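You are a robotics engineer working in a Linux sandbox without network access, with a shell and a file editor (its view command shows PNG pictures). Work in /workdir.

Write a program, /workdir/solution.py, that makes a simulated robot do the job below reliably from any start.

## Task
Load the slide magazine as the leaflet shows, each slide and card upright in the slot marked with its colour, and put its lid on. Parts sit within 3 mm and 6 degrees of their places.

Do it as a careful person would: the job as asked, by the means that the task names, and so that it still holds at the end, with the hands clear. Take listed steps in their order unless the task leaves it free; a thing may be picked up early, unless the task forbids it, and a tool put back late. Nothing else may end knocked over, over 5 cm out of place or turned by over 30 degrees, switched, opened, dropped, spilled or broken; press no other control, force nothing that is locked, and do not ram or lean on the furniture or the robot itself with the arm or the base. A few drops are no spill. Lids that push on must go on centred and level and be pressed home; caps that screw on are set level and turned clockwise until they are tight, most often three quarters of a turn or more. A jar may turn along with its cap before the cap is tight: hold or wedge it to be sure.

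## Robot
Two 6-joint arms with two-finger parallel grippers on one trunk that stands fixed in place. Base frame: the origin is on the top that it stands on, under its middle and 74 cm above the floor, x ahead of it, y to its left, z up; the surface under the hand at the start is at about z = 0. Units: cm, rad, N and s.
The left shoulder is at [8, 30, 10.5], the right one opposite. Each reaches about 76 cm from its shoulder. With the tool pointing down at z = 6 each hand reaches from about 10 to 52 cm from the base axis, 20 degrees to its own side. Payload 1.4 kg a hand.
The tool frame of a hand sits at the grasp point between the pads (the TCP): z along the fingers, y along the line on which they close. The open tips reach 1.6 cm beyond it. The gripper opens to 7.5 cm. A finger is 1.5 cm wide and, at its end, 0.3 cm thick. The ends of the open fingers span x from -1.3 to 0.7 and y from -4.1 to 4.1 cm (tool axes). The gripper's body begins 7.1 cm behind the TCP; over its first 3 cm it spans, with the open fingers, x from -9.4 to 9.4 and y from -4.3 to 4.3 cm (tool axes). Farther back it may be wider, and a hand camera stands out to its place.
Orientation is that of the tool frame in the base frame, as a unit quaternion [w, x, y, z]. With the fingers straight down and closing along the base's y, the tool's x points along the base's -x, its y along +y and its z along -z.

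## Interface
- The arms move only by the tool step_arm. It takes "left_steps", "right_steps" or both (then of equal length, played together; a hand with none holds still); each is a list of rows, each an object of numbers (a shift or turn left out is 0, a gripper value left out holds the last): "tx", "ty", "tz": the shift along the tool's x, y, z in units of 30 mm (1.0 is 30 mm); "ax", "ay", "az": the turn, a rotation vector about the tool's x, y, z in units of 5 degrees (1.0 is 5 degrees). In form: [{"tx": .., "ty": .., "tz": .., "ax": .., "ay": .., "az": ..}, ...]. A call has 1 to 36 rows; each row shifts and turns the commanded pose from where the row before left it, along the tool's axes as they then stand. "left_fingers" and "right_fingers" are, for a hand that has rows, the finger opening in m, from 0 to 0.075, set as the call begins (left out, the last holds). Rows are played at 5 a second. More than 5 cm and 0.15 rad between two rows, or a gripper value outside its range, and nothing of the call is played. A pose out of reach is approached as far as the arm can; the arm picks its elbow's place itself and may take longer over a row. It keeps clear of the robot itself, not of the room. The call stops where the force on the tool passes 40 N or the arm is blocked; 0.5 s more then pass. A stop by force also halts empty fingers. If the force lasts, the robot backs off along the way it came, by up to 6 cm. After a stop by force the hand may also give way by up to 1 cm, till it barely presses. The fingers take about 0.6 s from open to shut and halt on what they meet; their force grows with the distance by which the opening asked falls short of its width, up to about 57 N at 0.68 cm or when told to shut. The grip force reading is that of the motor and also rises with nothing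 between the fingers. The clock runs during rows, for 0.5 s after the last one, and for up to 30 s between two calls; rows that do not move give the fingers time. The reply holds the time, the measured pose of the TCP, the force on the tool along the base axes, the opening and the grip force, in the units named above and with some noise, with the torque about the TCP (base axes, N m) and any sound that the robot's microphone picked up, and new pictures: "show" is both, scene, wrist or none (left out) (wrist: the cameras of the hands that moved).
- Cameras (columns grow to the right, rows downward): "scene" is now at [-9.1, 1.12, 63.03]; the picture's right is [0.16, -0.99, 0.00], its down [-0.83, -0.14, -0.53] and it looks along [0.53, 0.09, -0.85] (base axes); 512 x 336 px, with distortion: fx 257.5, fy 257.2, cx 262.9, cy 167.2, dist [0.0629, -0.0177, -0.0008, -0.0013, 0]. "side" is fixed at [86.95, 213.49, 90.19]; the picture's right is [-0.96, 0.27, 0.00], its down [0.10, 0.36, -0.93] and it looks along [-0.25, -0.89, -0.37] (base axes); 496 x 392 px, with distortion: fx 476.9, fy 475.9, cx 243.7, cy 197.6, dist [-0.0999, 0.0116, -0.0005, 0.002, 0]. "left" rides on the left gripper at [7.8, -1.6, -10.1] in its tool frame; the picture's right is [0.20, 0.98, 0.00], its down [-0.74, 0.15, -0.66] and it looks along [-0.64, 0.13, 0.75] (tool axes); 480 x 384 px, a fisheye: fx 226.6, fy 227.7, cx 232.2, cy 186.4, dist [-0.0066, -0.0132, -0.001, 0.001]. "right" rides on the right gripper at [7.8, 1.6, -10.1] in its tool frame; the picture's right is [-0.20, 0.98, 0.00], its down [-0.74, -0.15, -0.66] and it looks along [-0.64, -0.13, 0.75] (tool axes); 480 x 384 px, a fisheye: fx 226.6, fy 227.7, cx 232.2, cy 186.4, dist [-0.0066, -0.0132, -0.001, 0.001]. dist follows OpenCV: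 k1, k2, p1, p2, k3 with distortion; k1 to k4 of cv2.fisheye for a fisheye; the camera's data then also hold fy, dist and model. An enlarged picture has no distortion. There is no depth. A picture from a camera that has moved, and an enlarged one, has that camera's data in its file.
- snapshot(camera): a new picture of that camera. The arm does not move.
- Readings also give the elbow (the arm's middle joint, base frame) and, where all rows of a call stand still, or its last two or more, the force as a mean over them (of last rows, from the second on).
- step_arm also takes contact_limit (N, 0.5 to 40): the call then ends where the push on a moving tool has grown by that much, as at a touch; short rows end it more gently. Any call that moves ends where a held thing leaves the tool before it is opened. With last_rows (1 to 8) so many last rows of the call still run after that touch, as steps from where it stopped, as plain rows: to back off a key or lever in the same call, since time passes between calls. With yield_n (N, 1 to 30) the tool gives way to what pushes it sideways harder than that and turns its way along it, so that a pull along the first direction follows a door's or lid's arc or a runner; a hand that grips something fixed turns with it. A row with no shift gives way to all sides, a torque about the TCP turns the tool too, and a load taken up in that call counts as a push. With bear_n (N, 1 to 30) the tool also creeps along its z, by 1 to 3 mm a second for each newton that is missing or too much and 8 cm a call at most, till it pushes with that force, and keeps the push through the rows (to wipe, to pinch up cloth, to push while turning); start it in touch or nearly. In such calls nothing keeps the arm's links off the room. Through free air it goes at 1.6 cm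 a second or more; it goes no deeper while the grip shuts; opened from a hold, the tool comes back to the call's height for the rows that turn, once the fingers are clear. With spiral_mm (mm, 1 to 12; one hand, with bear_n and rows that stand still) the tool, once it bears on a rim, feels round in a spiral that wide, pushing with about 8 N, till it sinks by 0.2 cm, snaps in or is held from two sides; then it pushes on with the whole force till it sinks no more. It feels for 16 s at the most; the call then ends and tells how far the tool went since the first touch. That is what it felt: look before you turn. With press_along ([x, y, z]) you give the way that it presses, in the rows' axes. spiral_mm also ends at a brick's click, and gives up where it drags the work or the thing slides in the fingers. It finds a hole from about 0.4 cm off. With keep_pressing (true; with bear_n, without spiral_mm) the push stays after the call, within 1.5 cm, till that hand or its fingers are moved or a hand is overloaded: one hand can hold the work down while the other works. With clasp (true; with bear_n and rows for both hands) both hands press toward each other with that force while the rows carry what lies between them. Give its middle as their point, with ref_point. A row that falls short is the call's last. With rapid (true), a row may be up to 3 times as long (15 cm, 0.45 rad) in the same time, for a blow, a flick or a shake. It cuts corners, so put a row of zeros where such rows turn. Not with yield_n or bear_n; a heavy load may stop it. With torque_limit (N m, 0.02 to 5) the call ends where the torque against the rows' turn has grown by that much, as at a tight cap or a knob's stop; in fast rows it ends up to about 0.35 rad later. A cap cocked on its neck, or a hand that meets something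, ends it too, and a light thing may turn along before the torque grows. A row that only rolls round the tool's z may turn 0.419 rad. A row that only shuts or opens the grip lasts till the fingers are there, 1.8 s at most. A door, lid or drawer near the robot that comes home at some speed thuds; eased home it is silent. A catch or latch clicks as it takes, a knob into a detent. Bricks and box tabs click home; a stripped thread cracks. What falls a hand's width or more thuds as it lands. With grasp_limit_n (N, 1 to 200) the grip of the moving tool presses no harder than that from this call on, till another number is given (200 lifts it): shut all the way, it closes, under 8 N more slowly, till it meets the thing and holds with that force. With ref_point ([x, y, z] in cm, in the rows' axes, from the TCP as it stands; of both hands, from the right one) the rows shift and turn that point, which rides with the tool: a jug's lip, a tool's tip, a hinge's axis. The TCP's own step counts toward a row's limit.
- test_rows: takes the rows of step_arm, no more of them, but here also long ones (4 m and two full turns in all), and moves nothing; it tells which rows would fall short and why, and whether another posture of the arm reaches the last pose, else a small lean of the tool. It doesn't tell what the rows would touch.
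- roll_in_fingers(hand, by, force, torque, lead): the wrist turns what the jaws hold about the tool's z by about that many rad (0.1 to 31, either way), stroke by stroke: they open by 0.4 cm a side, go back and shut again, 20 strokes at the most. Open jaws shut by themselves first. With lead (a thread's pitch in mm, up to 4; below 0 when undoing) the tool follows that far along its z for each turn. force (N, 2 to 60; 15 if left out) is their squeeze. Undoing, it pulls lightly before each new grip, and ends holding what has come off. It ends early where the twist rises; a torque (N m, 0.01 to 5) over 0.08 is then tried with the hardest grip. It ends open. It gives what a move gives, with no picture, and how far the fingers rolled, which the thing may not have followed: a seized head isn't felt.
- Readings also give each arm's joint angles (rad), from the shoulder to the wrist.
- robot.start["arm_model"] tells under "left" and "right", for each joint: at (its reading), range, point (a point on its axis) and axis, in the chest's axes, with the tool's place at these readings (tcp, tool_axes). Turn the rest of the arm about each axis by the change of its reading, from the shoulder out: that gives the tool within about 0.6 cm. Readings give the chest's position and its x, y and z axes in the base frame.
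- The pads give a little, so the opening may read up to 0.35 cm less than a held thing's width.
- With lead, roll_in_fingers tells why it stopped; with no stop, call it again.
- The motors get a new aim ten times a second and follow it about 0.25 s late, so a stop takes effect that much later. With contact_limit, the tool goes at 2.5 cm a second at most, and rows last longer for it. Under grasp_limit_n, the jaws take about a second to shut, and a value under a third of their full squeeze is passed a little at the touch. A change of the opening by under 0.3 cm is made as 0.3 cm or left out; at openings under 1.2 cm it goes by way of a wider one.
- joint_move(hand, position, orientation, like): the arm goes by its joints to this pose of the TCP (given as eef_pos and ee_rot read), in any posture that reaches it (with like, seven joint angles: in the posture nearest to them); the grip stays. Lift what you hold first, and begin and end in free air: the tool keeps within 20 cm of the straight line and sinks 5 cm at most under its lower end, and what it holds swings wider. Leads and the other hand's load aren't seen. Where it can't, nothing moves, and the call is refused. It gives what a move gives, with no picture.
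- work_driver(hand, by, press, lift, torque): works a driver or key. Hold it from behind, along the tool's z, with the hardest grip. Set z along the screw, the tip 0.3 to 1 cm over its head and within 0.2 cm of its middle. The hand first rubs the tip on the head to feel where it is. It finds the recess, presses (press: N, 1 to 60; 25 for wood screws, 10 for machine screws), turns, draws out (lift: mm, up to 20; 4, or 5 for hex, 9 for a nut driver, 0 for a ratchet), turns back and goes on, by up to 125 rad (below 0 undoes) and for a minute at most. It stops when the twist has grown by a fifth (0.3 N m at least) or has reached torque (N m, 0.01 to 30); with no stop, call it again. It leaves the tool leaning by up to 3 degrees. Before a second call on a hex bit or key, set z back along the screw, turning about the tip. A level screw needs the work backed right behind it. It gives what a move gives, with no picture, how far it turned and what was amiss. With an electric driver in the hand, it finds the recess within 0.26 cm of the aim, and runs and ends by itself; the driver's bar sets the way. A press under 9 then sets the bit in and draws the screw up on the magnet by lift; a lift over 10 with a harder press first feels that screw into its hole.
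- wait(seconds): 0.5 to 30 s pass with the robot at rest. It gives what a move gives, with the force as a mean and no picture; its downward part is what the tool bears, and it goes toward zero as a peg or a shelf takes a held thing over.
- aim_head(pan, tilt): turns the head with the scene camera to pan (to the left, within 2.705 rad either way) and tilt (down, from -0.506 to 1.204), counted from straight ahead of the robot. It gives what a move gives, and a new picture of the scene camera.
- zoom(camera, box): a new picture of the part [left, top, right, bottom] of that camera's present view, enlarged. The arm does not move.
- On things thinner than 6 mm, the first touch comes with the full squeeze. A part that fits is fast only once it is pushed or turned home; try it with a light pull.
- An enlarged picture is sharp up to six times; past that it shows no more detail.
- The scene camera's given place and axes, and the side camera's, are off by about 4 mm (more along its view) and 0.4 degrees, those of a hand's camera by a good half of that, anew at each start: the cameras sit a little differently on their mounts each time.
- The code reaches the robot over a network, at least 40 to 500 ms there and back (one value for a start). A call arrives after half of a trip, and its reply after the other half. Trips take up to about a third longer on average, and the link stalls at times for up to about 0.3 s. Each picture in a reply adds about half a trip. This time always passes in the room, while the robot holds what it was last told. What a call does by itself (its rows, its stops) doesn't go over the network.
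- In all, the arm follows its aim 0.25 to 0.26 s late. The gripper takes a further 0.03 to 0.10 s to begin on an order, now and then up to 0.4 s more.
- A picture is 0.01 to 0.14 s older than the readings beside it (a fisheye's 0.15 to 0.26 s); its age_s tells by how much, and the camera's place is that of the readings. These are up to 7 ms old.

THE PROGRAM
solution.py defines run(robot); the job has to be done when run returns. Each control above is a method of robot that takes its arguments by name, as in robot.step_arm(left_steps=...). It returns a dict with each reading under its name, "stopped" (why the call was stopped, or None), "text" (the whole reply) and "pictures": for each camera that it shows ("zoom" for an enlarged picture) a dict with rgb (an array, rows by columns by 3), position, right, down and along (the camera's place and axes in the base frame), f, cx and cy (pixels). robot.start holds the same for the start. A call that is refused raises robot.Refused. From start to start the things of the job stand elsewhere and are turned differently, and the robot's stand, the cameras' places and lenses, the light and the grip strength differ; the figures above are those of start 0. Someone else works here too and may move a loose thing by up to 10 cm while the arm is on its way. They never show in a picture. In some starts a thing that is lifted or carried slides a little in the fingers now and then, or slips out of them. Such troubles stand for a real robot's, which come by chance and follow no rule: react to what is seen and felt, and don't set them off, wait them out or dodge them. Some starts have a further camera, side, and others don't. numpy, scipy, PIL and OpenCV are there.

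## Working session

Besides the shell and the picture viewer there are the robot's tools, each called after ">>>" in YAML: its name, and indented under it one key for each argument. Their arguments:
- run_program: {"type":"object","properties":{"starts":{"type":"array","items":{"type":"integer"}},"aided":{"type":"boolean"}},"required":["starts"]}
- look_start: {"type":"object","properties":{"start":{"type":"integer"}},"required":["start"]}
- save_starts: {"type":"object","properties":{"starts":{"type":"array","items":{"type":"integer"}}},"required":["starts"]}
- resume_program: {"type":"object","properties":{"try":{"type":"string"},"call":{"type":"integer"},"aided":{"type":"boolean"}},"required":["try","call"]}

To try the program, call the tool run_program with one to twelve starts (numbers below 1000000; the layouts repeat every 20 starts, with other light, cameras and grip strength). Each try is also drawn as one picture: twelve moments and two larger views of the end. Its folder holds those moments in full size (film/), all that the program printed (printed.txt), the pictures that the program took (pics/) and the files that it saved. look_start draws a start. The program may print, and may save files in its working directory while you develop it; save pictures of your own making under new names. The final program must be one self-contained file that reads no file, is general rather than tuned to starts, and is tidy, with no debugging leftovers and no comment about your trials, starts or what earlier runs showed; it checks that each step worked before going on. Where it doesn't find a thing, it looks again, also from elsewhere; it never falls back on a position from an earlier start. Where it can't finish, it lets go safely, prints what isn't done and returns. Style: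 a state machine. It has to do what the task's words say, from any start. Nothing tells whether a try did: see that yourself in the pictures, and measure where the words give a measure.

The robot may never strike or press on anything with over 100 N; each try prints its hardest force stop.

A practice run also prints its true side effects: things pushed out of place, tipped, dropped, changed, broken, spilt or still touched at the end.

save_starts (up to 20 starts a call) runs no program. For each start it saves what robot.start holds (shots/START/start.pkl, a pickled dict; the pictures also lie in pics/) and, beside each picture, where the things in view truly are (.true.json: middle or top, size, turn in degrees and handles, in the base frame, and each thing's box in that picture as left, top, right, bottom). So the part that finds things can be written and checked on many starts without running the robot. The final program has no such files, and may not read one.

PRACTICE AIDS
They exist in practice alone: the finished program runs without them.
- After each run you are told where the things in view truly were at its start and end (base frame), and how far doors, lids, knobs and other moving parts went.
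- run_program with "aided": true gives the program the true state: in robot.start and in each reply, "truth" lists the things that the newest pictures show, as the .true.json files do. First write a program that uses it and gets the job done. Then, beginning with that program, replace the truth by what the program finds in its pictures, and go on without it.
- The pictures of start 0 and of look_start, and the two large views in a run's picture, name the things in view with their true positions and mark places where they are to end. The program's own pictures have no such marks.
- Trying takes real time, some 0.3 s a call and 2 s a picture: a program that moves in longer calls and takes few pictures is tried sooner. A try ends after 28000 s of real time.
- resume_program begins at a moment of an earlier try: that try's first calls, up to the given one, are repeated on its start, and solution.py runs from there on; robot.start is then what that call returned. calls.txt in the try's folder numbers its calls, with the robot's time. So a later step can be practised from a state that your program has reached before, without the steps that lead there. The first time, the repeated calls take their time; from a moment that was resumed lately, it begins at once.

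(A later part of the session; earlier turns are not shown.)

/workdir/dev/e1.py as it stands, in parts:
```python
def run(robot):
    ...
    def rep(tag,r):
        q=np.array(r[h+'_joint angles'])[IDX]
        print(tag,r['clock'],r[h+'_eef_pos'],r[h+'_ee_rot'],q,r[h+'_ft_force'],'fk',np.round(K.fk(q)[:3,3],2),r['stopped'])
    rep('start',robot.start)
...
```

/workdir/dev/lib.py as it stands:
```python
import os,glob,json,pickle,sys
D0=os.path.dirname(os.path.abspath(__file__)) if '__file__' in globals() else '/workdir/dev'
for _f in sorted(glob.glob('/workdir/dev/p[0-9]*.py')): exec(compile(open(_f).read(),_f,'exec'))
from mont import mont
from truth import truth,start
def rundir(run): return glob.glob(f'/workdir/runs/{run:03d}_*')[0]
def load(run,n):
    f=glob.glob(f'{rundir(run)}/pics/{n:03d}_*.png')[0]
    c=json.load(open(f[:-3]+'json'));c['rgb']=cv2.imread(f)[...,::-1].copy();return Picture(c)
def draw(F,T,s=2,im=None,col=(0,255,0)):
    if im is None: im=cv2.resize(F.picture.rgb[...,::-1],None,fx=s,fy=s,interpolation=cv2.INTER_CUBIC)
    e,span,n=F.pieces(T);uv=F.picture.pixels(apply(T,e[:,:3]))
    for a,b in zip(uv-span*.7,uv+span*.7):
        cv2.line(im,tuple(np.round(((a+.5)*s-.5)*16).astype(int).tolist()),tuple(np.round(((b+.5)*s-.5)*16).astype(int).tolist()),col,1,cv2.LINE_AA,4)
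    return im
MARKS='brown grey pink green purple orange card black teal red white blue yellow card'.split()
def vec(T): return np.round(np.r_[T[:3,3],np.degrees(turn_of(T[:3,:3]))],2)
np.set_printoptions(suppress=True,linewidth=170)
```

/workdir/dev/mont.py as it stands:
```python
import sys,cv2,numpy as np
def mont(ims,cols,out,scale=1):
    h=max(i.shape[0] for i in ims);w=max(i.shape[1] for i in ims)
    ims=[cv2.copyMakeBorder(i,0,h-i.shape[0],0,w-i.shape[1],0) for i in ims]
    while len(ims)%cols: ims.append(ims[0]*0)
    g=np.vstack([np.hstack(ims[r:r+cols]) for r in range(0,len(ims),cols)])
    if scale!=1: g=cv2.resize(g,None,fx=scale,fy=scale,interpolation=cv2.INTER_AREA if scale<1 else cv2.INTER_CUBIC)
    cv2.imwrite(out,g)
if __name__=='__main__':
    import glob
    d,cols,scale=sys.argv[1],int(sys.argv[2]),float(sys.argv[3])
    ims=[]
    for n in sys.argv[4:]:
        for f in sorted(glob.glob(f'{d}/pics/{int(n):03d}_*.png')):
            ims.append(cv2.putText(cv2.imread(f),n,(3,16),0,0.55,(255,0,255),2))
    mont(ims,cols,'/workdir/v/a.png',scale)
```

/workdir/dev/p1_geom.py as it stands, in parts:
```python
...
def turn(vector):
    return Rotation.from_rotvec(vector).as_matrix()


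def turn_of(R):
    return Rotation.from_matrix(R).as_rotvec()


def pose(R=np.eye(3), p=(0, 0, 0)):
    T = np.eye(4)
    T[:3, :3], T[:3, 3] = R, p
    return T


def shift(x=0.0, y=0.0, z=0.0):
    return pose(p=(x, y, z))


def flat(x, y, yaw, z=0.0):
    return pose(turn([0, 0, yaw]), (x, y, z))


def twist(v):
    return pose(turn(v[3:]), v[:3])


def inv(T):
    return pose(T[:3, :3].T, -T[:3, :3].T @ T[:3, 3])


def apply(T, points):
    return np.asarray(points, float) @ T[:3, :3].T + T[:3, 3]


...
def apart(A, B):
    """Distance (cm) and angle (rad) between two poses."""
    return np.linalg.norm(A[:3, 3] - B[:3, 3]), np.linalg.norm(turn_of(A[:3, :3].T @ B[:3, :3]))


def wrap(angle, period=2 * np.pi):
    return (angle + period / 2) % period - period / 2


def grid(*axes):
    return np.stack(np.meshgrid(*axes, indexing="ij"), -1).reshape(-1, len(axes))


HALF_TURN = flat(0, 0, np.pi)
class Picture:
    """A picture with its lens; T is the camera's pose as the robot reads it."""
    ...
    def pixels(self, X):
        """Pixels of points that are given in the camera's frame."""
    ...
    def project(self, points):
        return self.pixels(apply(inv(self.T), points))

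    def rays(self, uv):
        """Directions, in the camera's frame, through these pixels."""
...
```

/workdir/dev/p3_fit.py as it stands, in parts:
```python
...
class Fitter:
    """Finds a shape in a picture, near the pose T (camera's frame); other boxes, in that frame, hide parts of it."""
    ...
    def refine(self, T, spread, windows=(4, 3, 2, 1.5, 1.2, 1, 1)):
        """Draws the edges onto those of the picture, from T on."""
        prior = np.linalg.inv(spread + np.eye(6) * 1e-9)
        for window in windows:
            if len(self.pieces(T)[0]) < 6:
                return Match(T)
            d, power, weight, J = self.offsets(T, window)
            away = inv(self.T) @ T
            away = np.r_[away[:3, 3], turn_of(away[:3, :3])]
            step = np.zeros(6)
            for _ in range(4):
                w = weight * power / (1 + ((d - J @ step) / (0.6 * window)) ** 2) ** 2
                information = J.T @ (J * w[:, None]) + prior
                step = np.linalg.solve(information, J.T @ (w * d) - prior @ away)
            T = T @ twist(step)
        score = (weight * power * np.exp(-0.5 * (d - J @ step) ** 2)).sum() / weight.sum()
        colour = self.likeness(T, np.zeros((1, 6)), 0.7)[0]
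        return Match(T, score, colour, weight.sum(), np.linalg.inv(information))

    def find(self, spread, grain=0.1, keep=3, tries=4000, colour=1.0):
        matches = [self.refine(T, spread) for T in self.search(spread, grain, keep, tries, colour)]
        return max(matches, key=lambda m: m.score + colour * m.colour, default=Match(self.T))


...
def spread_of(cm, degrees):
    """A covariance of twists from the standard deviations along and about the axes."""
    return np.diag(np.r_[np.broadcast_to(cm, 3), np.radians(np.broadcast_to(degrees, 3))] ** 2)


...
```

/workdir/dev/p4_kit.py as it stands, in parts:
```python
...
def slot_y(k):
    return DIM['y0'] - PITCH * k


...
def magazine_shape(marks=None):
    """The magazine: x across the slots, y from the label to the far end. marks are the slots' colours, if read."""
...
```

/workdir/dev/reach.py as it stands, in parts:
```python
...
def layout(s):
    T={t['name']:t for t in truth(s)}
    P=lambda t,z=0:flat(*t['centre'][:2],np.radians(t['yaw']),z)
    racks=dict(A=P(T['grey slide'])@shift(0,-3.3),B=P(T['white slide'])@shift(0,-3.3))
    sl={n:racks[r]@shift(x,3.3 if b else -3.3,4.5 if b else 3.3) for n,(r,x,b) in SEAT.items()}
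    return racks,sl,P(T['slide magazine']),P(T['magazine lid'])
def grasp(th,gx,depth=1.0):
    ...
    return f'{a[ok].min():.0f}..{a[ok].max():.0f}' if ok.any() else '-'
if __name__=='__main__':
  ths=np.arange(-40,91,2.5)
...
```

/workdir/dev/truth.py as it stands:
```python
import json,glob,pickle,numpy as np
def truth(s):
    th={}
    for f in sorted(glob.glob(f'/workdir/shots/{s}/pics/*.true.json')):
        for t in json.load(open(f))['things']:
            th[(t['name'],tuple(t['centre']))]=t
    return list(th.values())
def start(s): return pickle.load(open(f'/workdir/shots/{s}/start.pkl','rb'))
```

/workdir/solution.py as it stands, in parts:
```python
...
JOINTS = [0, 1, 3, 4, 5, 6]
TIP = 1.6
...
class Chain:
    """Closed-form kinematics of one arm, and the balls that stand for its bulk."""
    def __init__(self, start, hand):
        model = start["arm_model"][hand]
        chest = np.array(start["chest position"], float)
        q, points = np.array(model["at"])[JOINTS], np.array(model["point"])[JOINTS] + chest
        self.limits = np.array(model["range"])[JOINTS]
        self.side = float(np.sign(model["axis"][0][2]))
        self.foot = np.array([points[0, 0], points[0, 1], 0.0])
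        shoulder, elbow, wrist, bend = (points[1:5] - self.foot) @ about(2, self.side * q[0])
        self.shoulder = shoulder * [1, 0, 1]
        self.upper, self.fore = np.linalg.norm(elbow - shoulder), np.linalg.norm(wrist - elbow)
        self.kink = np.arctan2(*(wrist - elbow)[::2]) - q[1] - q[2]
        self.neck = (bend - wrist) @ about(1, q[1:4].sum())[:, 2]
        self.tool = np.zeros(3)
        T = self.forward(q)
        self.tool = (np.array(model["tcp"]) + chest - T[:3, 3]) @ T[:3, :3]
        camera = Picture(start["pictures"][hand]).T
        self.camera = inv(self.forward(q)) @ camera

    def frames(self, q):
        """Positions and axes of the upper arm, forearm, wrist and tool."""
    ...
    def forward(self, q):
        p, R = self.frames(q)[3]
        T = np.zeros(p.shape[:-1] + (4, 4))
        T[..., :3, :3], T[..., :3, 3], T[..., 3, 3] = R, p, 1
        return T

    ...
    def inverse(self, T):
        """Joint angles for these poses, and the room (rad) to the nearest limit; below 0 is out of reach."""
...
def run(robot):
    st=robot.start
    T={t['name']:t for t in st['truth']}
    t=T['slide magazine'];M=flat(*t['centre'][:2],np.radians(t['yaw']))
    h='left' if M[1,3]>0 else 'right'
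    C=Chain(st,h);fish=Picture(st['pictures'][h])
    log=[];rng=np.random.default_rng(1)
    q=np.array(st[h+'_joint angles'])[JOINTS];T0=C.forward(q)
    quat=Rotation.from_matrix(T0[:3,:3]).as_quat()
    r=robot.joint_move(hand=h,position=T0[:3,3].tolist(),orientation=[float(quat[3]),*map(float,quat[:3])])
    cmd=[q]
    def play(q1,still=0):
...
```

View /workdir/v/a.png

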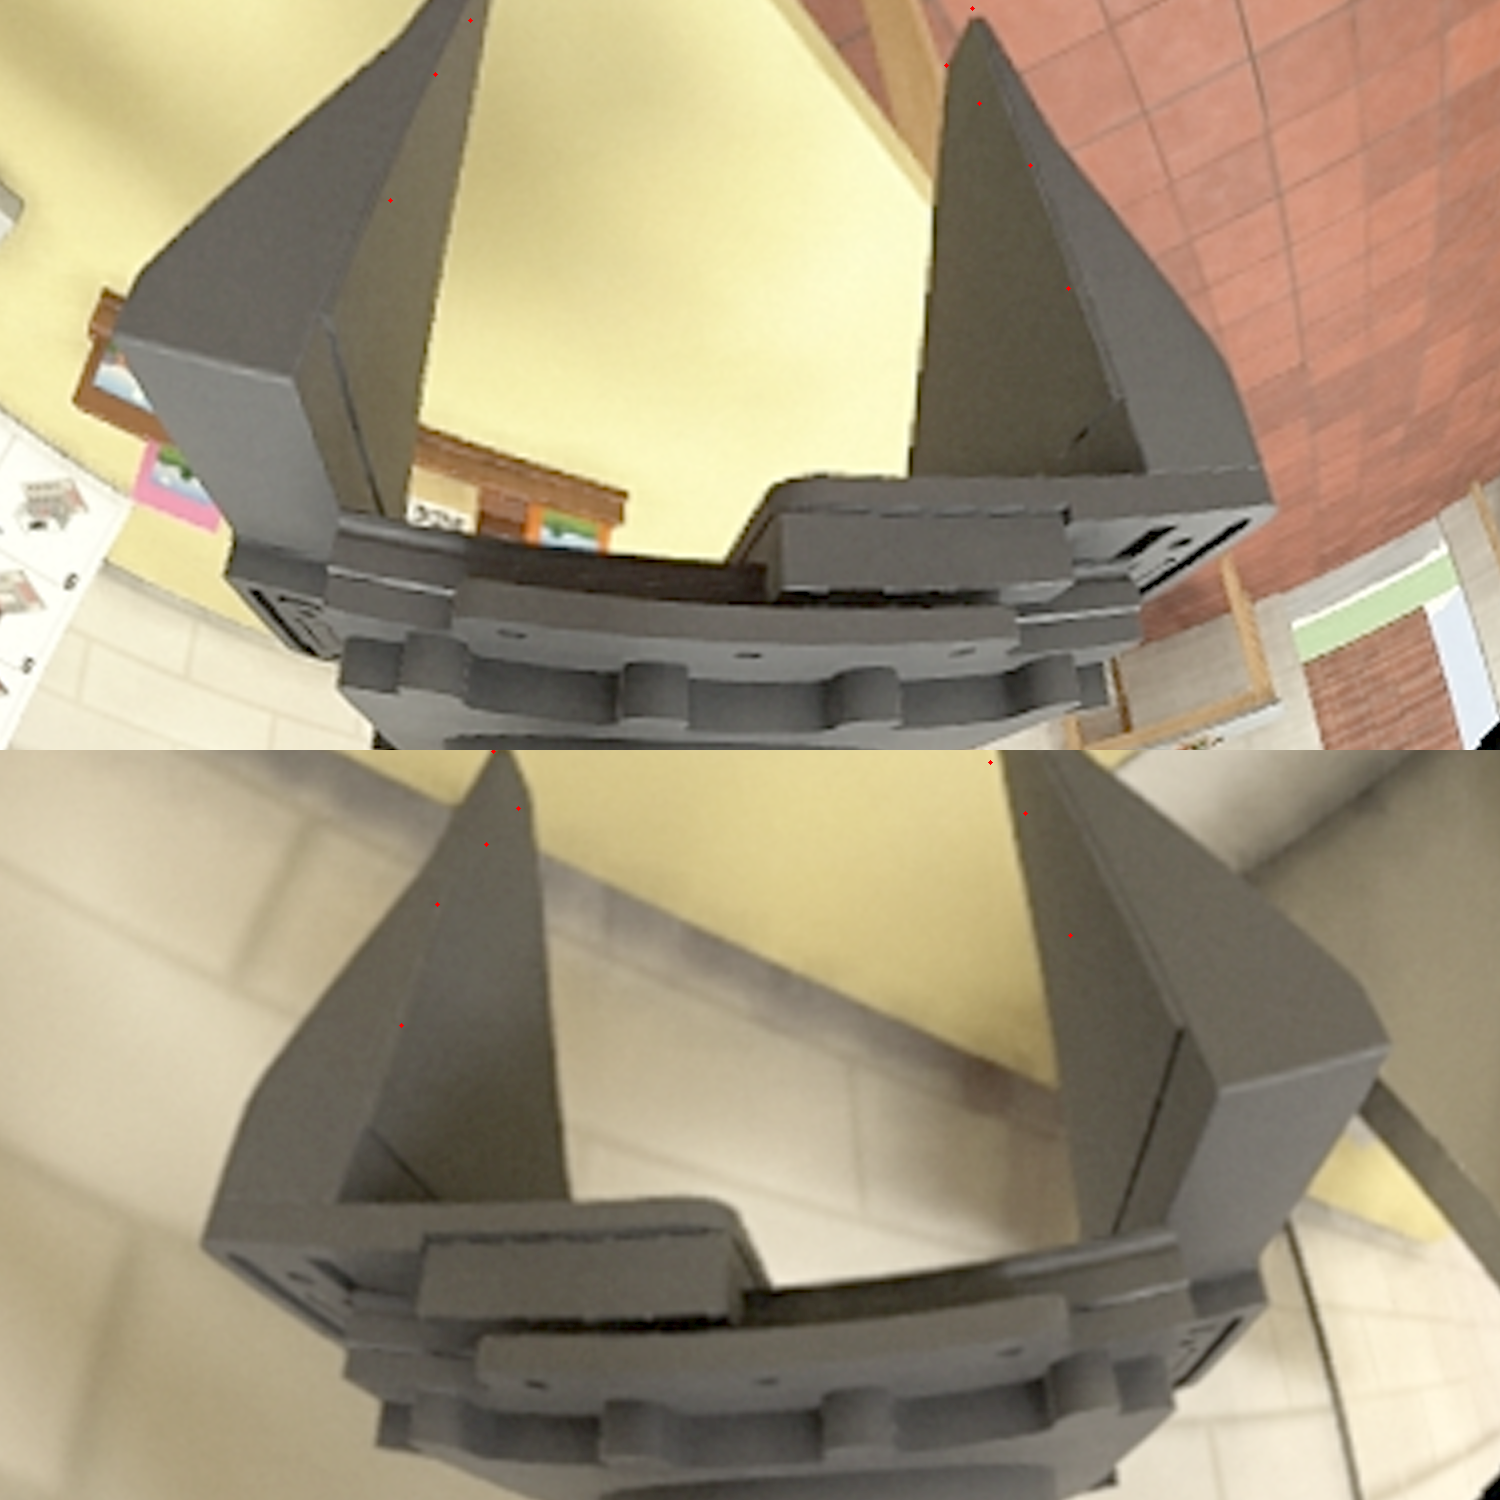

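```bash
cd /workdir/dev; cat > p5_belief.py <<'E'

# ---------------------------------------------------------------- what is known

class Belief:
    """One Kalman filter for the errors of the arms, the cameras and the things' poses."""

    def __init__(self):
        self.mean, self.cov, self.rows = np.zeros(0), np.zeros((0, 0)), {}

    def __getitem__(self, key):
        return self.mean[self.rows[key]]

    def renew(self, key, spread, keep=0.0):
        """Forgets all but a share of what is known under this key."""
        if key not in self.rows:
            self.rows[key] = np.arange(len(spread)) + len(self.mean)
            self.mean, self.cov = np.pad(self.mean, (0, len(spread))), np.pad(self.cov, (0, len(spread)))
        rows = self.rows[key]
        self.mean[rows] *= keep
        self.cov[rows] *= keep
        self.cov[:, rows] *= keep
        self.loosen(key, (1 - keep ** 2) * spread)

    def loosen(self, key, spread):
        self.cov[np.ix_(self.rows[key], self.rows[key])] += spread

    def expect(self, keys, predict):
        """A predicted pose, how it turns on each error, and its spread."""
        T, H = predict(), np.zeros((6, len(self.mean)))
        for row in np.concatenate([self.rows[key] for key in keys]):
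            self.mean[row] += 1e-4
            H[:, row] = untwist(inv(T) @ predict()) / 1e-4
            self.mean[row] -= 1e-4
        return T, H, H @ self.cov @ H.T + spread_of(0.025, 0.2)

    def learn(self, expected, match):
        T, H, spread = expected
        gain = self.cov @ H.T @ np.linalg.inv(spread)
        self.mean += gain @ untwist(inv(T) @ match.T)
        self.cov -= gain @ (spread - match.spread) @ gain.T


class Thing:
    """A thing on the table or in a hand; its pose is kept in the frame of its holder."""

    def __init__(self, belief, name, shape, T, spread):
        self.belief, self.name, self.shape = belief, name, shape
        self.put(T, spread)

    def put(self, T, spread, holder=None):
        self.base, self.holder = T, holder
        self.belief.renew(self, spread)

    @property
    def local(self):
        return self.base @ twist(self.belief[self])

    @property
    def T(self):
        return self.holder.T @ self.local if self.holder else self.local

    @property
    def keys(self):
        return [self] + (self.holder.keys if self.holder else [])

    def boxes(self):
        T = self.T
        return [box.at(T) for box in self.shape.boxes]
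E
cat > p6_arm.py <<'E'

# ---------------------------------------------------------------- an arm

PARKED = np.array([0.0, -0.5, 0.9, 1.3, np.pi / 2, 0.0])
FRICTION_LAG = np.array([[-0.0055, -0.020, -0.019, -0.014, -0.013, -0.011], [0.0055, 0.016, 0.016, 0.009, 0.015, 0.011]])
ARM_ERRORS = np.diag(np.r_[[0.025, 0.025, 0.025, 0.04, 0.03, 0.03], [0.3] * 3, [0.008] * 3, [3e-4, 3e-4, 1e-3],
                           [0.001, 0.001]] ** 2)
WOBBLE = np.diag(np.array([0.0015, 0.0012, 0.0012, 0.002, 0.002, 0.002]) ** 2)


class Arm:
    """Moves one arm along joint paths, making up for its friction and for the errors of its readings."""

    def __init__(self, robot, hand, belief):
        self.robot, self.hand, self.belief = robot, hand, belief
        self.chain = Chain(robot.start, hand)
        self.keys = [(hand, "errors"), (hand, "wobble"), (hand, "fingers")]
        for key, spread in zip(self.keys, (ARM_ERRORS, WOBBLE, spread_of(0.25, 0.3))):
            belief.renew(key, spread)
        self.lag, self.way, self.held = FRICTION_LAG.copy(), np.zeros(6), None
        self.take(robot.start)
        self.aim, self.in_step = self.read, False

    def take(self, reply):
        self.reply, self.opening = reply, reply[self.hand + "_opening"]
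        self.read = np.array(reply[self.hand + "_joint angles"])[JOINTS]

    def offsets(self, q):
        """True less read joint angles: fixed errors, sag under the arm's weight, and play in the gears."""
        errors = self.belief[self.keys[0]]
        *joints, (tcp, _) = self.chain.frames(q)
        out = np.zeros(np.shape(q)) + errors[:6] + self.belief[self.keys[1]]
        for j, (p, _) in enumerate(joints):
            out[..., j + 1] += errors[12 + j] * (np.linalg.norm((tcp - p)[..., :2], axis=-1) - (30, 30, 8)[j])
        out[..., [0, 4]] += (errors[15:] - [0.0025, 0.0014]) * self.way[[0, 4]]
        return out

    @property
    def mount(self):
        """The true tool frame, in the one that the chain gives."""
        return self.chain.camera @ twist(self.belief[self.keys[0]][6:12]) @ inv(self.lens)

    @property
    def lens(self):
        """The camera in the true tool frame."""
        return twist(self.belief[self.keys[2]]) @ self.chain.camera

    @property
    def q(self):
        return self.read + self.offsets(self.read)

    @property
    def T(self):
        return self.chain.forward(self.q) @ self.mount

    @property
    def eye(self):
        return self.T @ self.lens

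    def solve(self, T):
        """True joint angles for these poses of the tool, and their room to the limits."""
        q, room = self.chain.inverse(T @ inv(self.mount))
        return q, np.where(room > -0.3, self.chain.room(q - self.offsets(q)), room)

    def line(self, *poses, step=0.5):
        """The joint path along straight lines from where the tool is through these poses."""
        out = [self.T]
        for T in poses:
            A, (cm, rad) = out[-1], apart(out[-1], T)
            out += [between(A, T, s) for s in np.linspace(0, 1, 2 + int(max(cm, 25 * rad) / step))[1:]]
        return self.solve(np.array(out))[0]

    def sync(self):
        """Sets the commanded pose, which a stop leaves unknown, to where the arm is."""
        self.aim = np.clip(self.read, self.chain.limits[:, 0] + 0.03, self.chain.limits[:, 1] - 0.03)
        T = self.chain.forward(self.aim)
        quaternion = np.roll(Rotation.from_matrix(T[:3, :3]).as_quat(), 1)
        self.take(self.robot.joint_move(hand=self.hand, position=T[:3, 3].tolist(), orientation=quaternion.tolist()))
        self.in_step = True

    def rows(self, path, speed):
        """Commanded joint angles, row by row, along a path of true ones."""
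        path = path - self.offsets(path)
        steps = np.maximum(np.linalg.norm(np.diff(self.chain.forward(path)[:, :3, 3], axis=0), axis=1),
                           np.linalg.norm(np.diff(path, axis=0), axis=1) * 25)
        along = np.r_[0, np.cumsum(steps + 1e-9)]
        count = int(np.ceil(along[-1] / speed))
        if count > 2:
            paces = np.minimum(1, (np.minimum(np.arange(count + 2), np.arange(count + 2)[::-1]) + 1) / 2.6)
        else:
            paces = np.ones(count)
        at = np.cumsum(paces) / paces.sum() * along[-1]
        wanted = np.stack([np.interp(at, along, path[:, j]) for j in range(6)], 1)
        lag, last, aims = self.aim - self.read, self.read, []
        for q in wanted:
            change = q - last
            share = np.where(np.abs(q - self.read) > 0.012, 1.0, 0.8)
            lag = np.where(change > 0.0012, np.maximum(lag, share * self.lag[1]), lag)
            lag = np.where(change < -0.0012, np.minimum(lag, share * self.lag[0]), lag)
            lag = np.where(np.abs(q - self.read) > 0.05, np.clip(lag, *self.lag), lag)
            self.way = np.clip(self.way + np.where(np.abs(change) > 0.0012, change, 0) / 0.003, -1, 1)
            last = np.where(np.abs(change) > 0.0012, q, last)
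            aims.append(np.clip(last + lag, self.chain.limits[:, 0] + 0.005, self.chain.limits[:, 1] - 0.005))
        return aims

    def play(self, aims, **options):
        """Sends rows; tells whether all were played."""
        for first in range(0, len(aims), 36):
            poses = self.chain.forward(np.array([self.aim, *aims[first:first + 36]]))
            rows = [dict(zip(("tx", "ty", "tz", "ax", "ay", "az"), (untwist(inv(A) @ B) / ROW_UNITS).tolist()))
                    for A, B in zip(poses, poses[1:])]
            self.take(self.robot.step_arm(**{self.hand + "_steps": rows}, **options))
            self.aim = aims[first:first + 36][-1]
            if self.reply["stopped"]:
                self.aim, self.in_step = self.read, False
                return False
        return True

    def follow(self, path, speed=3.0, opening=None, **options):
        """Follows a path of true joint angles at speed cm a row; tells whether it got to the end."""
        before = self.read
        if opening is not None:
            options[self.hand + "_fingers"] = opening / 100
        done = self.play(self.rows(path, speed), **options)
        moved = self.read - before
        self.belief.renew(self.keys[1], WOBBLE, keep=0.97 * np.exp(-np.abs(moved).max() / 0.4))
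        if done and self.in_step:
            for side, sign in enumerate((-1, 1)):
                surprise = np.clip(self.aim - self.read - self.lag[side], -0.004, 0.004)
                self.lag[side] += 0.3 * surprise * (sign * moved > 0.02) * (self.way == sign)
        return done

    def go(self, *poses, speed=1.0, **options):
        return self.follow(self.line(*poses), speed, **options)

    def settle(self, T, point=(0, 0, TIP), within=0.08, tries=4):
        """Brings a point of the tool to where it is at the pose T; height counts for less. Gives the miss."""
        for left in range(tries, -1, -1):
            miss = np.linalg.norm((apply(self.T, point) - apply(T, point)) * [1, 1, 0.5])
            if miss < within or not left or not self.go(T):
                return miss

    def grip(self, opening, rows=3, **options):
        return self.play([self.aim] * rows, **{self.hand + "_fingers": opening / 100}, **options)


ROW_UNITS = np.r_[[3.0] * 3, [np.radians(5)] * 3]
E
python3 - <<'E'
s=open('/workdir/dev/p1_geom.py').read()
s=s.replace('''def inv(T):''','''def untwist(T):
    return np.r_[T[:3, 3], turn_of(T[:3, :3])]


def inv(T):''')
s=s.replace('''def wrap(angle''','''def between(A, B, share):
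    return A @ twist(share * untwist(inv(A) @ B))


def wrap(angle''')
open('/workdir/dev/p1_geom.py','w').write(s)
s=open('/workdir/dev/p3_fit.py').read()
s=s.replace('''            away = inv(self.T) @ T
            away = np.r_[away[:3, 3], turn_of(away[:3, :3])]
''','''            away = untwist(inv(self.T) @ T)
''')
open('/workdir/dev/p3_fit.py','w').write(s)
E
cat > devlog.py <<'E'


# ---- dev logging
import pickle as _pickle
class _Rec:
    def __init__(s,robot):
        s._r=robot;s.start=robot.start;s.Refused=robot.Refused;s.log=[];s.n=0
    def __getattr__(s,name):
        f=getattr(s._r,name)
        def call(**kw):
            r=f(**kw);s.n+=1
            s.last=r
            s.log.append((name,kw,{k:v for k,v in r.items() if k not in('pictures','text')}))
            return r
        return call
E
cat > e4.py <<'E'
def zoom_box(pic, X, margin):
    t=X[:,:2]/X[:,2:]
    lo,hi=t.min(0)-margin,t.max(0)+margin
    mid,half=(lo+hi)/2,(hi-lo).max()/2
    want=np.r_[mid-half,mid+half]
    aim=want.copy()
    for _ in range(8):
        m=(aim[:2]+aim[2:])/2
        e=pic.pixels(np.array([[aim[0],m[1],1],[m[0],aim[1],1],[aim[2],m[1],1],[m[0],aim[3],1]]))
        box=np.clip([e[0,0],e[1,1],e[2,0],e[3,1]],0,[pic.width,pic.height]*2)
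        r=pic.rays(grid(box[::2],box[1::2]));r=r[:,:2]/np.maximum(r[:,2:],0.2)
        aim+=0.6*(want-np.r_[r.min(0),r.max(0)])
    return [int(round(v)) for v in box]
def grasp(th,gx,depth=1.0):
    R=turn([0,th,0])@np.diag([1.,-1,-1])
    return pose(R,np.array([gx,0,2.5-depth])-R@[0,0,TIP])
MARKS='brown grey pink green purple orange card black teal red white blue yellow card'.split()
def vec(T): return np.round(np.r_[T[:3,3],np.degrees(turn_of(T[:3,:3]))],2)
def run(robot):
    np.set_printoptions(suppress=True,linewidth=170)
    st=robot.start;shots={}
    B=Belief();arms={h:Arm(robot,h,B) for h in('left','right')}
    for a in arms.values():
        a.sync();a.go(shift(0,0,1)@a.T)
        a.follow(np.linspace(a.q,np.r_[a.q[0],PARKED[1:]],20))
    r=robot.snapshot(camera='scene');sc=Picture(r['pictures']['scene']);shots['scene']=r['pictures']['scene']
    T={t['name']:t for t in r['truth']}
    P=lambda t,z=0:flat(*t['centre'][:2],np.radians(t['yaw']),z)
    racks=dict(A=P(T['grey slide'])@shift(0,-3.3),B=P(T['white slide'])@shift(0,-3.3));M=P(T['slide magazine']);L=P(T['magazine lid'])
    def szoom(name,X):
        u=sc.project(X);lo,hi=u.min(0)-4,u.max(0)+4
        shots[name]=robot.zoom(camera='scene',box=[int(max(lo[0],0)),int(max(lo[1],0)),int(min(hi[0],511)),int(min(hi[1],335))])['pictures']['zoom']
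    for n,R in racks.items(): szoom('rack'+n,apply(R,grid([-15,15],[-5,5],[0,7])))
    szoom('mag',apply(M,grid([-6,6],[-9,9],[0,4])));szoom('lid',apply(L,grid([-4,4],[-7,7],[0,7])))
    h='left' if M[1,3]>0 else 'right';a=arms[h];fish=Picture(st['pictures'][h])
    mag=Thing(B,'mag',magazine_shape(MARKS),M,spread_of([.1,.1,.01],[.05,.05,.5]))
    def zoom(name,X,margin=0.03):
        r=robot.zoom(camera=h,box=zoom_box(fish,apply(inv(a.eye),X),margin));a.take(r)
        shots[name]=dict(r['pictures']['zoom'],eye=a.eye,opening=a.opening,tool=a.T,truth=r.get('truth'));return Picture(r['pictures']['zoom'])
    def see(name):
        p=zoom(name,apply(mag.T,grid([-5,5],[-7,7],[1.5])))
        ex=B.expect(a.keys+mag.keys,lambda:inv(a.eye)@mag.T)
        m=Fitter(p,mag.shape,ex[0],[a.held] if a.held else []).find(ex[2]*1.5);B.learn((ex[0],ex[1],ex[2]*1.5),m)
        print(name,round(m.score,2),vec(inv(ex[0])@m.T),np.round(np.sqrt(np.diag(ex[2]))[:3],2))
    def best(X,ths,gx=0):
        c=[(abs(a.solve(X@F@grasp(np.radians(t),gx))[0][5])*3+abs(t),t,F) for t in ths for F in(np.eye(4),HALF_TURN) if a.solve(X@F@grasp(np.radians(t),gx))[1]>0.12]
        c=min(c,key=lambda v:v[0]);return c[1],c[2]
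    def joint(T): a.follow(np.linspace(a.q,a.solve(T)[0],30))
    def over(X,ths):
        t,F=best(X,ths);T=X@F@grasp(np.radians(t),0);joint(T);return T
    over(M@shift(0,0,12),range(0,60,5));see('m0')
    for o in (7.5,5,3,1.2,0):
        a.grip(o,4);zoom(f'f{o}',apply(a.T,grid([-1,1],[-4.5,4.5],[1.6,-3])))
    a.grip(2.5)
    over(M@shift(0,0,11),range(35,60,5));see('m1')
    over(L@flat(0,0,np.pi/2,12),range(0,70,5));zoom('l0',apply(L,grid([-3.3,3.3],[-6.4,6.4],[0,7])))
    over(L@flat(0,0,0,12),range(20,70,5));zoom('l1',apply(L,grid([-3.3,3.3],[-6.4,6.4],[0,7])))
    for i,(n,k) in enumerate((('brown',0),('teal',1))):
        S=P(T[n+' slide'],T[n+' slide']['centre'][2]);slot=lambda:mag.T@shift(0,slot_y(k),FLOOR+2.5)
        t=max(best(shift(0,0,4)@S,range(0,60,5))[0],best(shift(0,0,4)@slot(),range(0,60,5))[0])
        G=best(shift(0,0,4)@S,[t])[1]@grasp(np.radians(t),0);G2=best(shift(0,0,4)@slot(),[t])[1]@grasp(np.radians(t),0)
        q=a.solve(shift(0,0,3.5)@S@G)[0];up=(a.q+q)/2+[0,-.15,0,0,0,0]
        a.follow(np.vstack([np.linspace(a.q,up,15),np.linspace(up,q,15)]),opening=2.5)
        zoom(n+'0',apply(S,grid([-5,5],[-3,3],[-3,3])))
        a.go(S@G);print(n,t,'miss',a.settle(S@G,within=.1))
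        zoom(n+'1',apply(S,grid([-5,5],[-3,3],[-3,3])))
        a.grip(0,5,grasp_limit_n=20);print('grip',a.opening,a.reply[h+'_gripper_force'])
        a.go(shift(0,0,4)@a.T);zoom(n+'2',apply(a.T@inv(G),grid([-3,3],[-1,1],[-3,3])))
        q=a.solve(shift(0,0,4)@slot()@G2)[0];up=(a.q+q)/2+[0,-.15,0,0,0,0]
        a.follow(np.vstack([np.linspace(a.q,up,15),np.linspace(up,q,15)]))
        see(n+'3')
        tip=inv(G2)[:3]@[0,0,-2.5,1]
        for z in (3.5,3.0,2.6):
            W=shift(0,0,z)@slot()@G2
            for it in range(3):
                a.go(W);print('  z',z,np.round(apply(inv(slot()),apply(a.T,tip))-[0,0,z-2.5],2),np.round((a.aim-a.read)*1000))
        see(n+'4')
        a.go(shift(0,0,1.1)@slot()@G2,speed=.5);print('in',vec(inv(slot())@a.T@inv(G2)),a.reply[h+'_ft_force'])
        see(n+'5')
        a.grip(1.2,3);a.go(shift(0,0,3)@a.T);see(n+'6')
        print([t for t in shots[n+'6']['truth'] or [] if n in t['name']])
    print(np.round(B[a.keys[0]],4),np.round(a.lag*1000))
    _pickle.dump((shots,racks,M,L,h,T),open('shots.pkl','wb'))
E
cat p[0-6]*.py devlog.py e4.py > ../solution.py; python3 -c "exec(open('../solution.py').read())"
```

```text
(no output)
```

>>> run_program:
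  starts: [8]
  aided: true

```text
start 8: the program crashed; ended at 13 s after 12 calls; force stops 0; side effects: none; picture: runs/006_start8/film.png
truly, at the start (base frame, cm): slide magazine middle [41.4, 16.8, 1.9], turned -136.0 degrees; index card middle [12.2, -6.4, 3.8], turned -126.0 degrees; yellow slide middle [21.7, 6.5, 3.3], turned -126.0 degrees; blue slide middle [17.0, 0.1, 3.3], turned -126.0 degrees; white slide middle [24.7, -0.6, 4.5], turned -126.0 degrees; red slide middle [62.1, 46.2, 4.5], turned -116.0 degrees; teal slide middle [29.4, 5.8, 4.5], turned -126.0 degrees; black slide middle [26.5, 13.0, 3.3], turned -126.0 degrees; index card middle [54.4, 45.4, 3.8], turned -116.0 degrees; orange slide middle [57.9, 52.6, 3.3], turned -116.0 degrees; purple slide middle [19.9, -7.1, 4.5], turned -126.0 degrees; green slide middle [51.0, 38.2, 3.3], turned -116.0 degrees; pink slide middle [55.2, 31.7, 4.5], turned -116.0 degrees; grey slide middle [58.6, 39.0, 4.5], turned -116.0 degrees; brown slide middle [47.5, 31.0, 3.3], turned -116.0 degrees; magazine lid middle [36.8, -15.4, 3.6], turned -155.0 degrees
truly, at the end (base frame, cm): slide magazine middle [41.4, 16.8, 1.9], turned -136.0 degrees; index card middle [12.2, -6.4, 3.8], turned -126.0 degrees; yellow slide middle [21.7, 6.5, 3.3], turned -126.0 degrees; blue slide middle [17.0, 0.1, 3.3], turned -126.0 degrees; white slide middle [24.7, -0.6, 4.5], turned -126.0 degrees; red slide middle [62.1, 46.2, 4.5], turned -116.0 degrees; teal slide middle [29.4, 5.8, 4.5], turned -126.0 degrees; black slide middle [26.5, 13.0, 3.3], turned -126.0 degrees; index card middle [54.4, 45.4, 3.8], turned -116.0 degrees; orange slide middle [57.9, 52.6, 3.3], turned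 -116.0 degrees; purple slide middle [19.9, -7.1, 4.5], turned -126.0 degrees; green slide middle [51.0, 38.2, 3.3], turned -116.0 degrees; pink slide middle [55.2, 31.7, 4.5], turned -116.0 degrees; grey slide middle [58.6, 39.0, 4.5], turned -116.0 degrees; brown slide middle [47.5, 31.0, 3.3], turned -116.0 degrees; magazine lid middle [36.8, -15.4, 3.6], turned -155.0 degrees
Traceback (most recent call last):
  File "solution.py", line 821, in run
    over(M@shift(0,0,12),range(0,60,5));see('m0')
    ~~~~^^^^^^^^^^^^^^^^^^^^^^^^^^^^^^^
  File "solution.py", line 820, in over
    t,F=best(X,ths);T=X@F@grasp(np.radians(t),0);joint(T);return T
                                                 ~~~~~^^^
  File "solution.py", line 818, in joint
    def joint(T): a.follow(np.linspace(a.q,a.solve(T)[0],30))
                  ~~~~~~~~^^^^^^^^^^^^^^^^^^^^^^^^^^^^^^^^^^^
  File "solution.py", line 732, in follow
    done = self.play(self.rows(path, speed), **options)
  File "solution.py", line 720, in play
    self.take(self.robot.step_arm(**{self.hand + "_steps": rows}, **options))
              ~~~~~~~~~~~~~~~~~~~^^^^^^^^^^^^^^^^^^^^^^^^^^^^^^^^^^^^^^^^^^^
Refused: row 4 steps farther than a row can; nothing moved
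```

```bash
cd /workdir/dev; python3 - <<'E'
s=open('p6_arm.py').read()
s=s.replace('''        steps = np.maximum(np.linalg.norm(np.diff(self.chain.forward(path)[:, :3, 3], axis=0), axis=1),
                           np.linalg.norm(np.diff(path, axis=0), axis=1) * 25)
        along = np.r_[0, np.cumsum(steps + 1e-9)]
''','''        poses = self.chain.forward(path)
        steps = np.array([apart(A, B) for A, B in zip(poses, poses[1:])]) * [1, 27]
        along = np.r_[0, np.cumsum(np.maximum(steps.max(1), 25 * np.abs(np.diff(path, axis=0)).max(1)) + 1e-9)]
''')
s=s.replace('''            aims.append(np.clip(last + lag, self.chain.limits[:, 0] + 0.005, self.chain.limits[:, 1] - 0.005))
        return aims
''','''            aim = np.clip(last + lag, self.chain.limits[:, 0] + 0.005, self.chain.limits[:, 1] - 0.005)
            cm, rad = apart(self.chain.forward(aims[-1]), self.chain.forward(aim))
            aims += list(np.linspace(aims[-1], aim, 2 + int(max(cm / 4.7, rad / 0.14)))[1:])
        return aims[1:]
''')
s=s.replace("lag, last, aims = self.aim - self.read, self.read, []","lag, last, aims = self.aim - self.read, self.read, [self.aim]")
open('p6_arm.py','w').write(s)
E
cat p[0-6]*.py devlog.py e4.py > ../solution.py
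```

```text
(no output)
```

>>> run_program:
  starts: [8]
  aided: true

```text
start 8: the program crashed; ended at 18 s after 13 calls; force stops 0; side effects: none; picture: runs/007_start8/film.png
truly, at the start (base frame, cm): slide magazine middle [41.4, 16.8, 1.9], turned -136.0 degrees; index card middle [12.2, -6.4, 3.8], turned -126.0 degrees; yellow slide middle [21.7, 6.5, 3.3], turned -126.0 degrees; blue slide middle [17.0, 0.1, 3.3], turned -126.0 degrees; white slide middle [24.7, -0.6, 4.5], turned -126.0 degrees; red slide middle [62.1, 46.2, 4.5], turned -116.0 degrees; teal slide middle [29.4, 5.8, 4.5], turned -126.0 degrees; black slide middle [26.5, 13.0, 3.3], turned -126.0 degrees; index card middle [54.4, 45.4, 3.8], turned -116.0 degrees; orange slide middle [57.9, 52.6, 3.3], turned -116.0 degrees; purple slide middle [19.9, -7.1, 4.5], turned -126.0 degrees; green slide middle [51.0, 38.2, 3.3], turned -116.0 degrees; pink slide middle [55.2, 31.7, 4.5], turned -116.0 degrees; grey slide middle [58.6, 39.0, 4.5], turned -116.0 degrees; brown slide middle [47.5, 31.0, 3.3], turned -116.0 degrees; magazine lid middle [36.8, -15.4, 3.6], turned -155.0 degrees
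truly, at the end (base frame, cm): slide magazine middle [41.4, 16.8, 1.9], turned -136.0 degrees; index card middle [12.2, -6.4, 3.8], turned -126.0 degrees; yellow slide middle [21.7, 6.5, 3.3], turned -126.0 degrees; blue slide middle [17.0, 0.1, 3.3], turned -126.0 degrees; white slide middle [24.7, -0.6, 4.5], turned -126.0 degrees; red slide middle [62.1, 46.2, 4.5], turned -116.0 degrees; teal slide middle [29.4, 5.8, 4.5], turned -126.0 degrees; black slide middle [26.5, 13.0, 3.3], turned -126.0 degrees; index card middle [54.4, 45.4, 3.8], turned -116.0 degrees; orange slide middle [57.9, 52.6, 3.3], turned -116.0 degrees; purple slide middle [19.9, -7.1, 4.5], turned -126.0 degrees; green slide middle [51.0, 38.2, 3.3], turned -116.0 degrees; pink slide middle [55.2, 31.7, 4.5], turned -116.0 degrees; grey slide middle [58.6, 39.0, 4.5], turned -116.0 degrees; brown slide middle [47.5, 31.0, 3.3], turned -116.0 degrees; magazine lid middle [36.8, -15.4, 3.6], turned -155.0 degrees
Traceback (most recent call last):
  File "solution.py", line 823, in run
    over(M@shift(0,0,12),range(0,60,5));see('m0')
                                        ~~~^^^^^^
  File "solution.py", line 813, in see
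    p=zoom(name,apply(mag.T,grid([-5,5],[-7,7],[1.5])))
  File "solution.py", line 810, in zoom
    r=robot.zoom(camera=h,box=zoom_box(fish,apply(inv(a.eye),X),margin));a.take(r)
                                                                         ~~~~~~^^^
  File "solution.py", line 633, in take
    self.reply, self.opening = reply, reply[self.hand + "_opening"]
                                      ~~~~~^^^^^^^^^^^^^^^^^^^^^^^^
KeyError: 'left_opening'
```

```bash
cd /workdir/dev; sed -i 's/margin));a.take(r)/margin));old=a.read;a.read=a.chain.inverse(Picture(r["pictures"]["zoom"]).T@inv(a.chain.camera))[0];name[-1]=="4" and print("creep",np.round((a.read-old)*1000,1))/' e4.py; cat p[0-6]*.py devlog.py e4.py > ../solution.py; cat ../runs/007_start8/pics/*zoom*.json | tail -c 600; cat ../runs/007_start8/calls.txt | cut -c1-150
```

```text
 "age_s": 0.025}{"position": [-9.01, 0.82, 63.08], "right": [0.117, -0.9931, 0.0], "down": [-0.8352, -0.0984, -0.5411], "along": [0.5374, 0.0633, -0.8409], "f": 1247.8, "cx": 418.7, "cy": 328.5, "age_s": 0.022}{"position": [-9.01, 0.82, 63.08], "right": [0.117, -0.9931, 0.0], "down": [-0.8352, -0.0984, -0.5411], "along": [0.5374, 0.0633, -0.8409], "f": 1480.3, "cx": -182.0, "cy": 258.5, "age_s": 0.039}{"position": [34.91, 8.32, 22.52], "right": [-0.8222, 0.5671, -0.0493], "down": [0.2889, 0.4905, 0.8221], "along": [0.4904, 0.6617, -0.5672], "f": 543.9, "cx": 204.3, "cy": 579.8, "age_s": 0.218}1 0.8 s joint_move
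2 1.8 s step_arm
3 6.3 s step_arm
4 7.1 s joint_move
5 8.1 s step_arm
6 12.3 s step_arm
7 12.3 s snapshot
8 12.5 s zoom
9 12.6 s zoom
10 12.7 s zoom
11 12.9 s zoom
12 17.9 s step_arm
13 18.0 s zoom
```

>>> run_program:
  starts: [8]
  aided: true

```text
start 8: the program crashed; ended at 35 s after 28 calls; force stops 0; side effects: none; picture: runs/008_start8/film.png
truly, at the start (base frame, cm): slide magazine middle [41.4, 16.8, 1.9], turned -136.0 degrees; index card middle [12.2, -6.4, 3.8], turned -126.0 degrees; yellow slide middle [21.7, 6.5, 3.3], turned -126.0 degrees; blue slide middle [17.0, 0.1, 3.3], turned -126.0 degrees; white slide middle [24.7, -0.6, 4.5], turned -126.0 degrees; red slide middle [62.1, 46.2, 4.5], turned -116.0 degrees; teal slide middle [29.4, 5.8, 4.5], turned -126.0 degrees; black slide middle [26.5, 13.0, 3.3], turned -126.0 degrees; index card middle [54.4, 45.4, 3.8], turned -116.0 degrees; orange slide middle [57.9, 52.6, 3.3], turned -116.0 degrees; purple slide middle [19.9, -7.1, 4.5], turned -126.0 degrees; green slide middle [51.0, 38.2, 3.3], turned -116.0 degrees; pink slide middle [55.2, 31.7, 4.5], turned -116.0 degrees; grey slide middle [58.6, 39.0, 4.5], turned -116.0 degrees; brown slide middle [47.5, 31.0, 3.3], turned -116.0 degrees; magazine lid middle [36.8, -15.4, 3.6], turned -155.0 degrees
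truly, at the end (base frame, cm): slide magazine middle [41.4, 16.8, 1.9], turned -136.0 degrees; index card middle [12.2, -6.4, 3.8], turned -126.0 degrees; yellow slide middle [21.7, 6.5, 3.3], turned -126.0 degrees; blue slide middle [17.0, 0.1, 3.3], turned -126.0 degrees; white slide middle [24.7, -0.6, 4.5], turned -126.0 degrees; red slide middle [62.1, 46.2, 4.5], turned -116.0 degrees; teal slide middle [29.4, 5.8, 4.5], turned -126.0 degrees; black slide middle [26.5, 13.0, 3.3], turned -126.0 degrees; index card middle [54.4, 45.4, 3.8], turned -116.0 degrees; orange slide middle [57.9, 52.6, 3.3], turned -116.0 degrees; purple slide middle [19.9, -7.1, 4.5], turned -126.0 degrees; green slide middle [51.0, 38.2, 3.3], turned -116.0 degrees; pink slide middle [55.2, 31.7, 4.5], turned -116.0 degrees; grey slide middle [58.6, 39.0, 4.5], turned -116.0 degrees; brown slide middle [47.5, 31.0, 3.3], turned -116.0 degrees; magazine lid middle [36.8, -15.4, 3.6], turned -155.0 degrees
m0 0.86 [ 0.61 -0.47 -0.25 -0.73 -2.45  0.65] [1.49 1.83 1.15]
m1 0.84 [-0.65 -0.03  0.14  0.43  0.83  0.15] [0.78 1.07 0.7 ]
Traceback (most recent call last):
  File "solution.py", line 829, in run
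    over(L@flat(0,0,0,12),range(20,70,5));zoom('l1',apply(L,grid([-3.3,3.3],[-6.4,6.4],[0,7])))
    ~~~~^^^^^^^^^^^^^^^^^^^^^^^^^^^^^^^^^
  File "solution.py", line 822, in over
    t,F=best(X,ths);T=X@F@grasp(np.radians(t),0);joint(T);return T
        ~~~~^^^^^^^
  File "solution.py", line 819, in best
    c=min(c,key=lambda v:v[0]);return c[1],c[2]
ValueError: min() iterable argument is empty
```

```bash
cd /workdir/dev; python3 - <<'E'
s=open('e4.py').read()
s=s.replace("over(L@flat(0,0,0,12),range(20,70,5))","over(L@flat(0,0,np.pi/2+.5,13),range(30,70,5))")
s=s.replace("def run(robot):\n    np.set_printoptions(suppress=True,linewidth=170)\n    st=robot.start;shots={}","shots={}\ndef run(robot):\n    try: run2(robot)\n    finally: _pickle.dump(shots,open('shots.pkl','wb'))\ndef run2(robot):\n    np.set_printoptions(suppress=True,linewidth=170)\n    st=robot.start")
s=s.replace("    _pickle.dump((shots,racks,M,L,h,T),open('shots.pkl','wb'))\n","")
s=s.replace("    h='left' if M","    shots['truth']=(racks,M,L,T)\n    h='left' if M")
open('e4.py','w').write(s)
E
cat p[0-6]*.py devlog.py e4.py > ../solution.py
cat > mock0.py <<'E'
import sys
from lib import *
class Mock:
    class Refused(Exception): pass
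    def __init__(s,n):
        s.start=start(n);s.C={h:Chain(s.start,h) for h in('left','right')};s.q={h:np.array(s.start[h+'_joint angles'])[JOINTS] for h in s.C};s.o={h:7.5 for h in s.C};s.t=truth(n)
    def rep(s):
        r=dict(stopped=None,truth=s.t)
        for h in s.C: r.update({h+'_joint angles':np.insert(s.q[h],2,0),h+'_opening':s.o[h],h+'_gripper_force':0,h+'_ft_force':[0,0,0]})
        return r
    def joint_move(s,**k): return s.rep()
    def step_arm(s,**k):
        for h,C in s.C.items():
            T=C.forward(s.q[h])
            for r in k.get(h+'_steps',[]):
                v=np.array(list(r.values()))*ROW_UNITS;assert np.linalg.norm(v[:3])<5 and np.linalg.norm(v[3:])<.15;T=T@twist(v)
            s.q[h],room=C.inverse(T);assert room>0
        return s.rep()
    def snapshot(s,camera): return dict(s.rep(),pictures={camera:s.start['pictures'][camera]})
    def zoom(s,camera,box):
        p=dict(s.start['pictures'][camera])
        if camera in s.C:
            T=s.C[camera].forward(s.q[camera])@s.C[camera].camera;p.update(position=T[:3,3],right=T[:3,0],down=T[:3,1],along=T[:3,2])
        return dict(pictures=dict(zoom=p),truth=s.t)
if __name__=='__main__':
    exec(open('../solution.py').read());Belief.learn=lambda *a:None;run(Mock(int(sys.argv[1])))
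E
python3 mock0.py 8 | tail -5
```

```text
Traceback (most recent call last):
  File "/workdir/dev/mock0.py", line 26, in <module>
    exec(open('../solution.py').read());Belief.learn=lambda *a:None;run(Mock(int(sys.argv[1])))
                                                                    ~~~^^^^^^^^^^^^^^^^^^^^^^^^
  File "<string>", line 793, in run
  File "<string>", line 801, in run2
  File "<string>", line 734, in follow
  File "<string>", line 722, in play
  File "/workdir/dev/mock0.py", line 17, in step_arm
    s.q[h],room=C.inverse(T);assert room>0
                                    ^^^^^^
AssertionError
```

```bash
cd /workdir/dev; sed -i 's/^PARKED = .*/PARKED = np.array([0.0, -0.45, 1.35, 0.9, np.pi \/ 2, 0.0])/' p6_arm.py; cat p[0-6]*.py devlog.py e4.py > ../solution.py; python3 mock0.py 8 2>&1| tail -5; cd ..; python3 dev/mont.py runs/008_start8 3 1 1 2 3 4 5 6
```

```text
teal5 0.07 [ 0.81 -4.77  1.53 -6.64 -1.48  0.51] [1.32 1.57 1.1 ]
teal6 0.07 [-1.97 -2.76  0.32 -3.48  0.84  0.59] [1.38 1.66 1.1 ]
[{'name': 'teal slide', 'centre': [29.4, 5.8, 4.5], 'size': [5.0, 0.3, 5.0], 'yaw': -126.0, 'tilt': 0, 'foot_top_z': [2.0, 7.0], 'box': [228, 161, 232, 187]}]
[0. 0. 0. 0. 0. 0. 0. 0. 0. 0. 0. 0. 0. 0. 0. 0. 0.] [[-3. -9. -5. -1. -9. -9.]
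 [ 1.  6.  1.  1. 10.  3.]]Traceback (most recent call last):
  File "/workdir/dev/mont.py", line 16, in <module>
    mont(ims,cols,'/workdir/v/a.png',scale)
    ~~~~^^^^^^^^^^^^^^^^^^^^^^^^^^^^^^^^^^^
  File "/workdir/dev/mont.py", line 3, in mont
    h=max(i.shape[0] for i in ims);w=max(i.shape[1] for i in ims)
ValueError: max() iterable argument is empty
```

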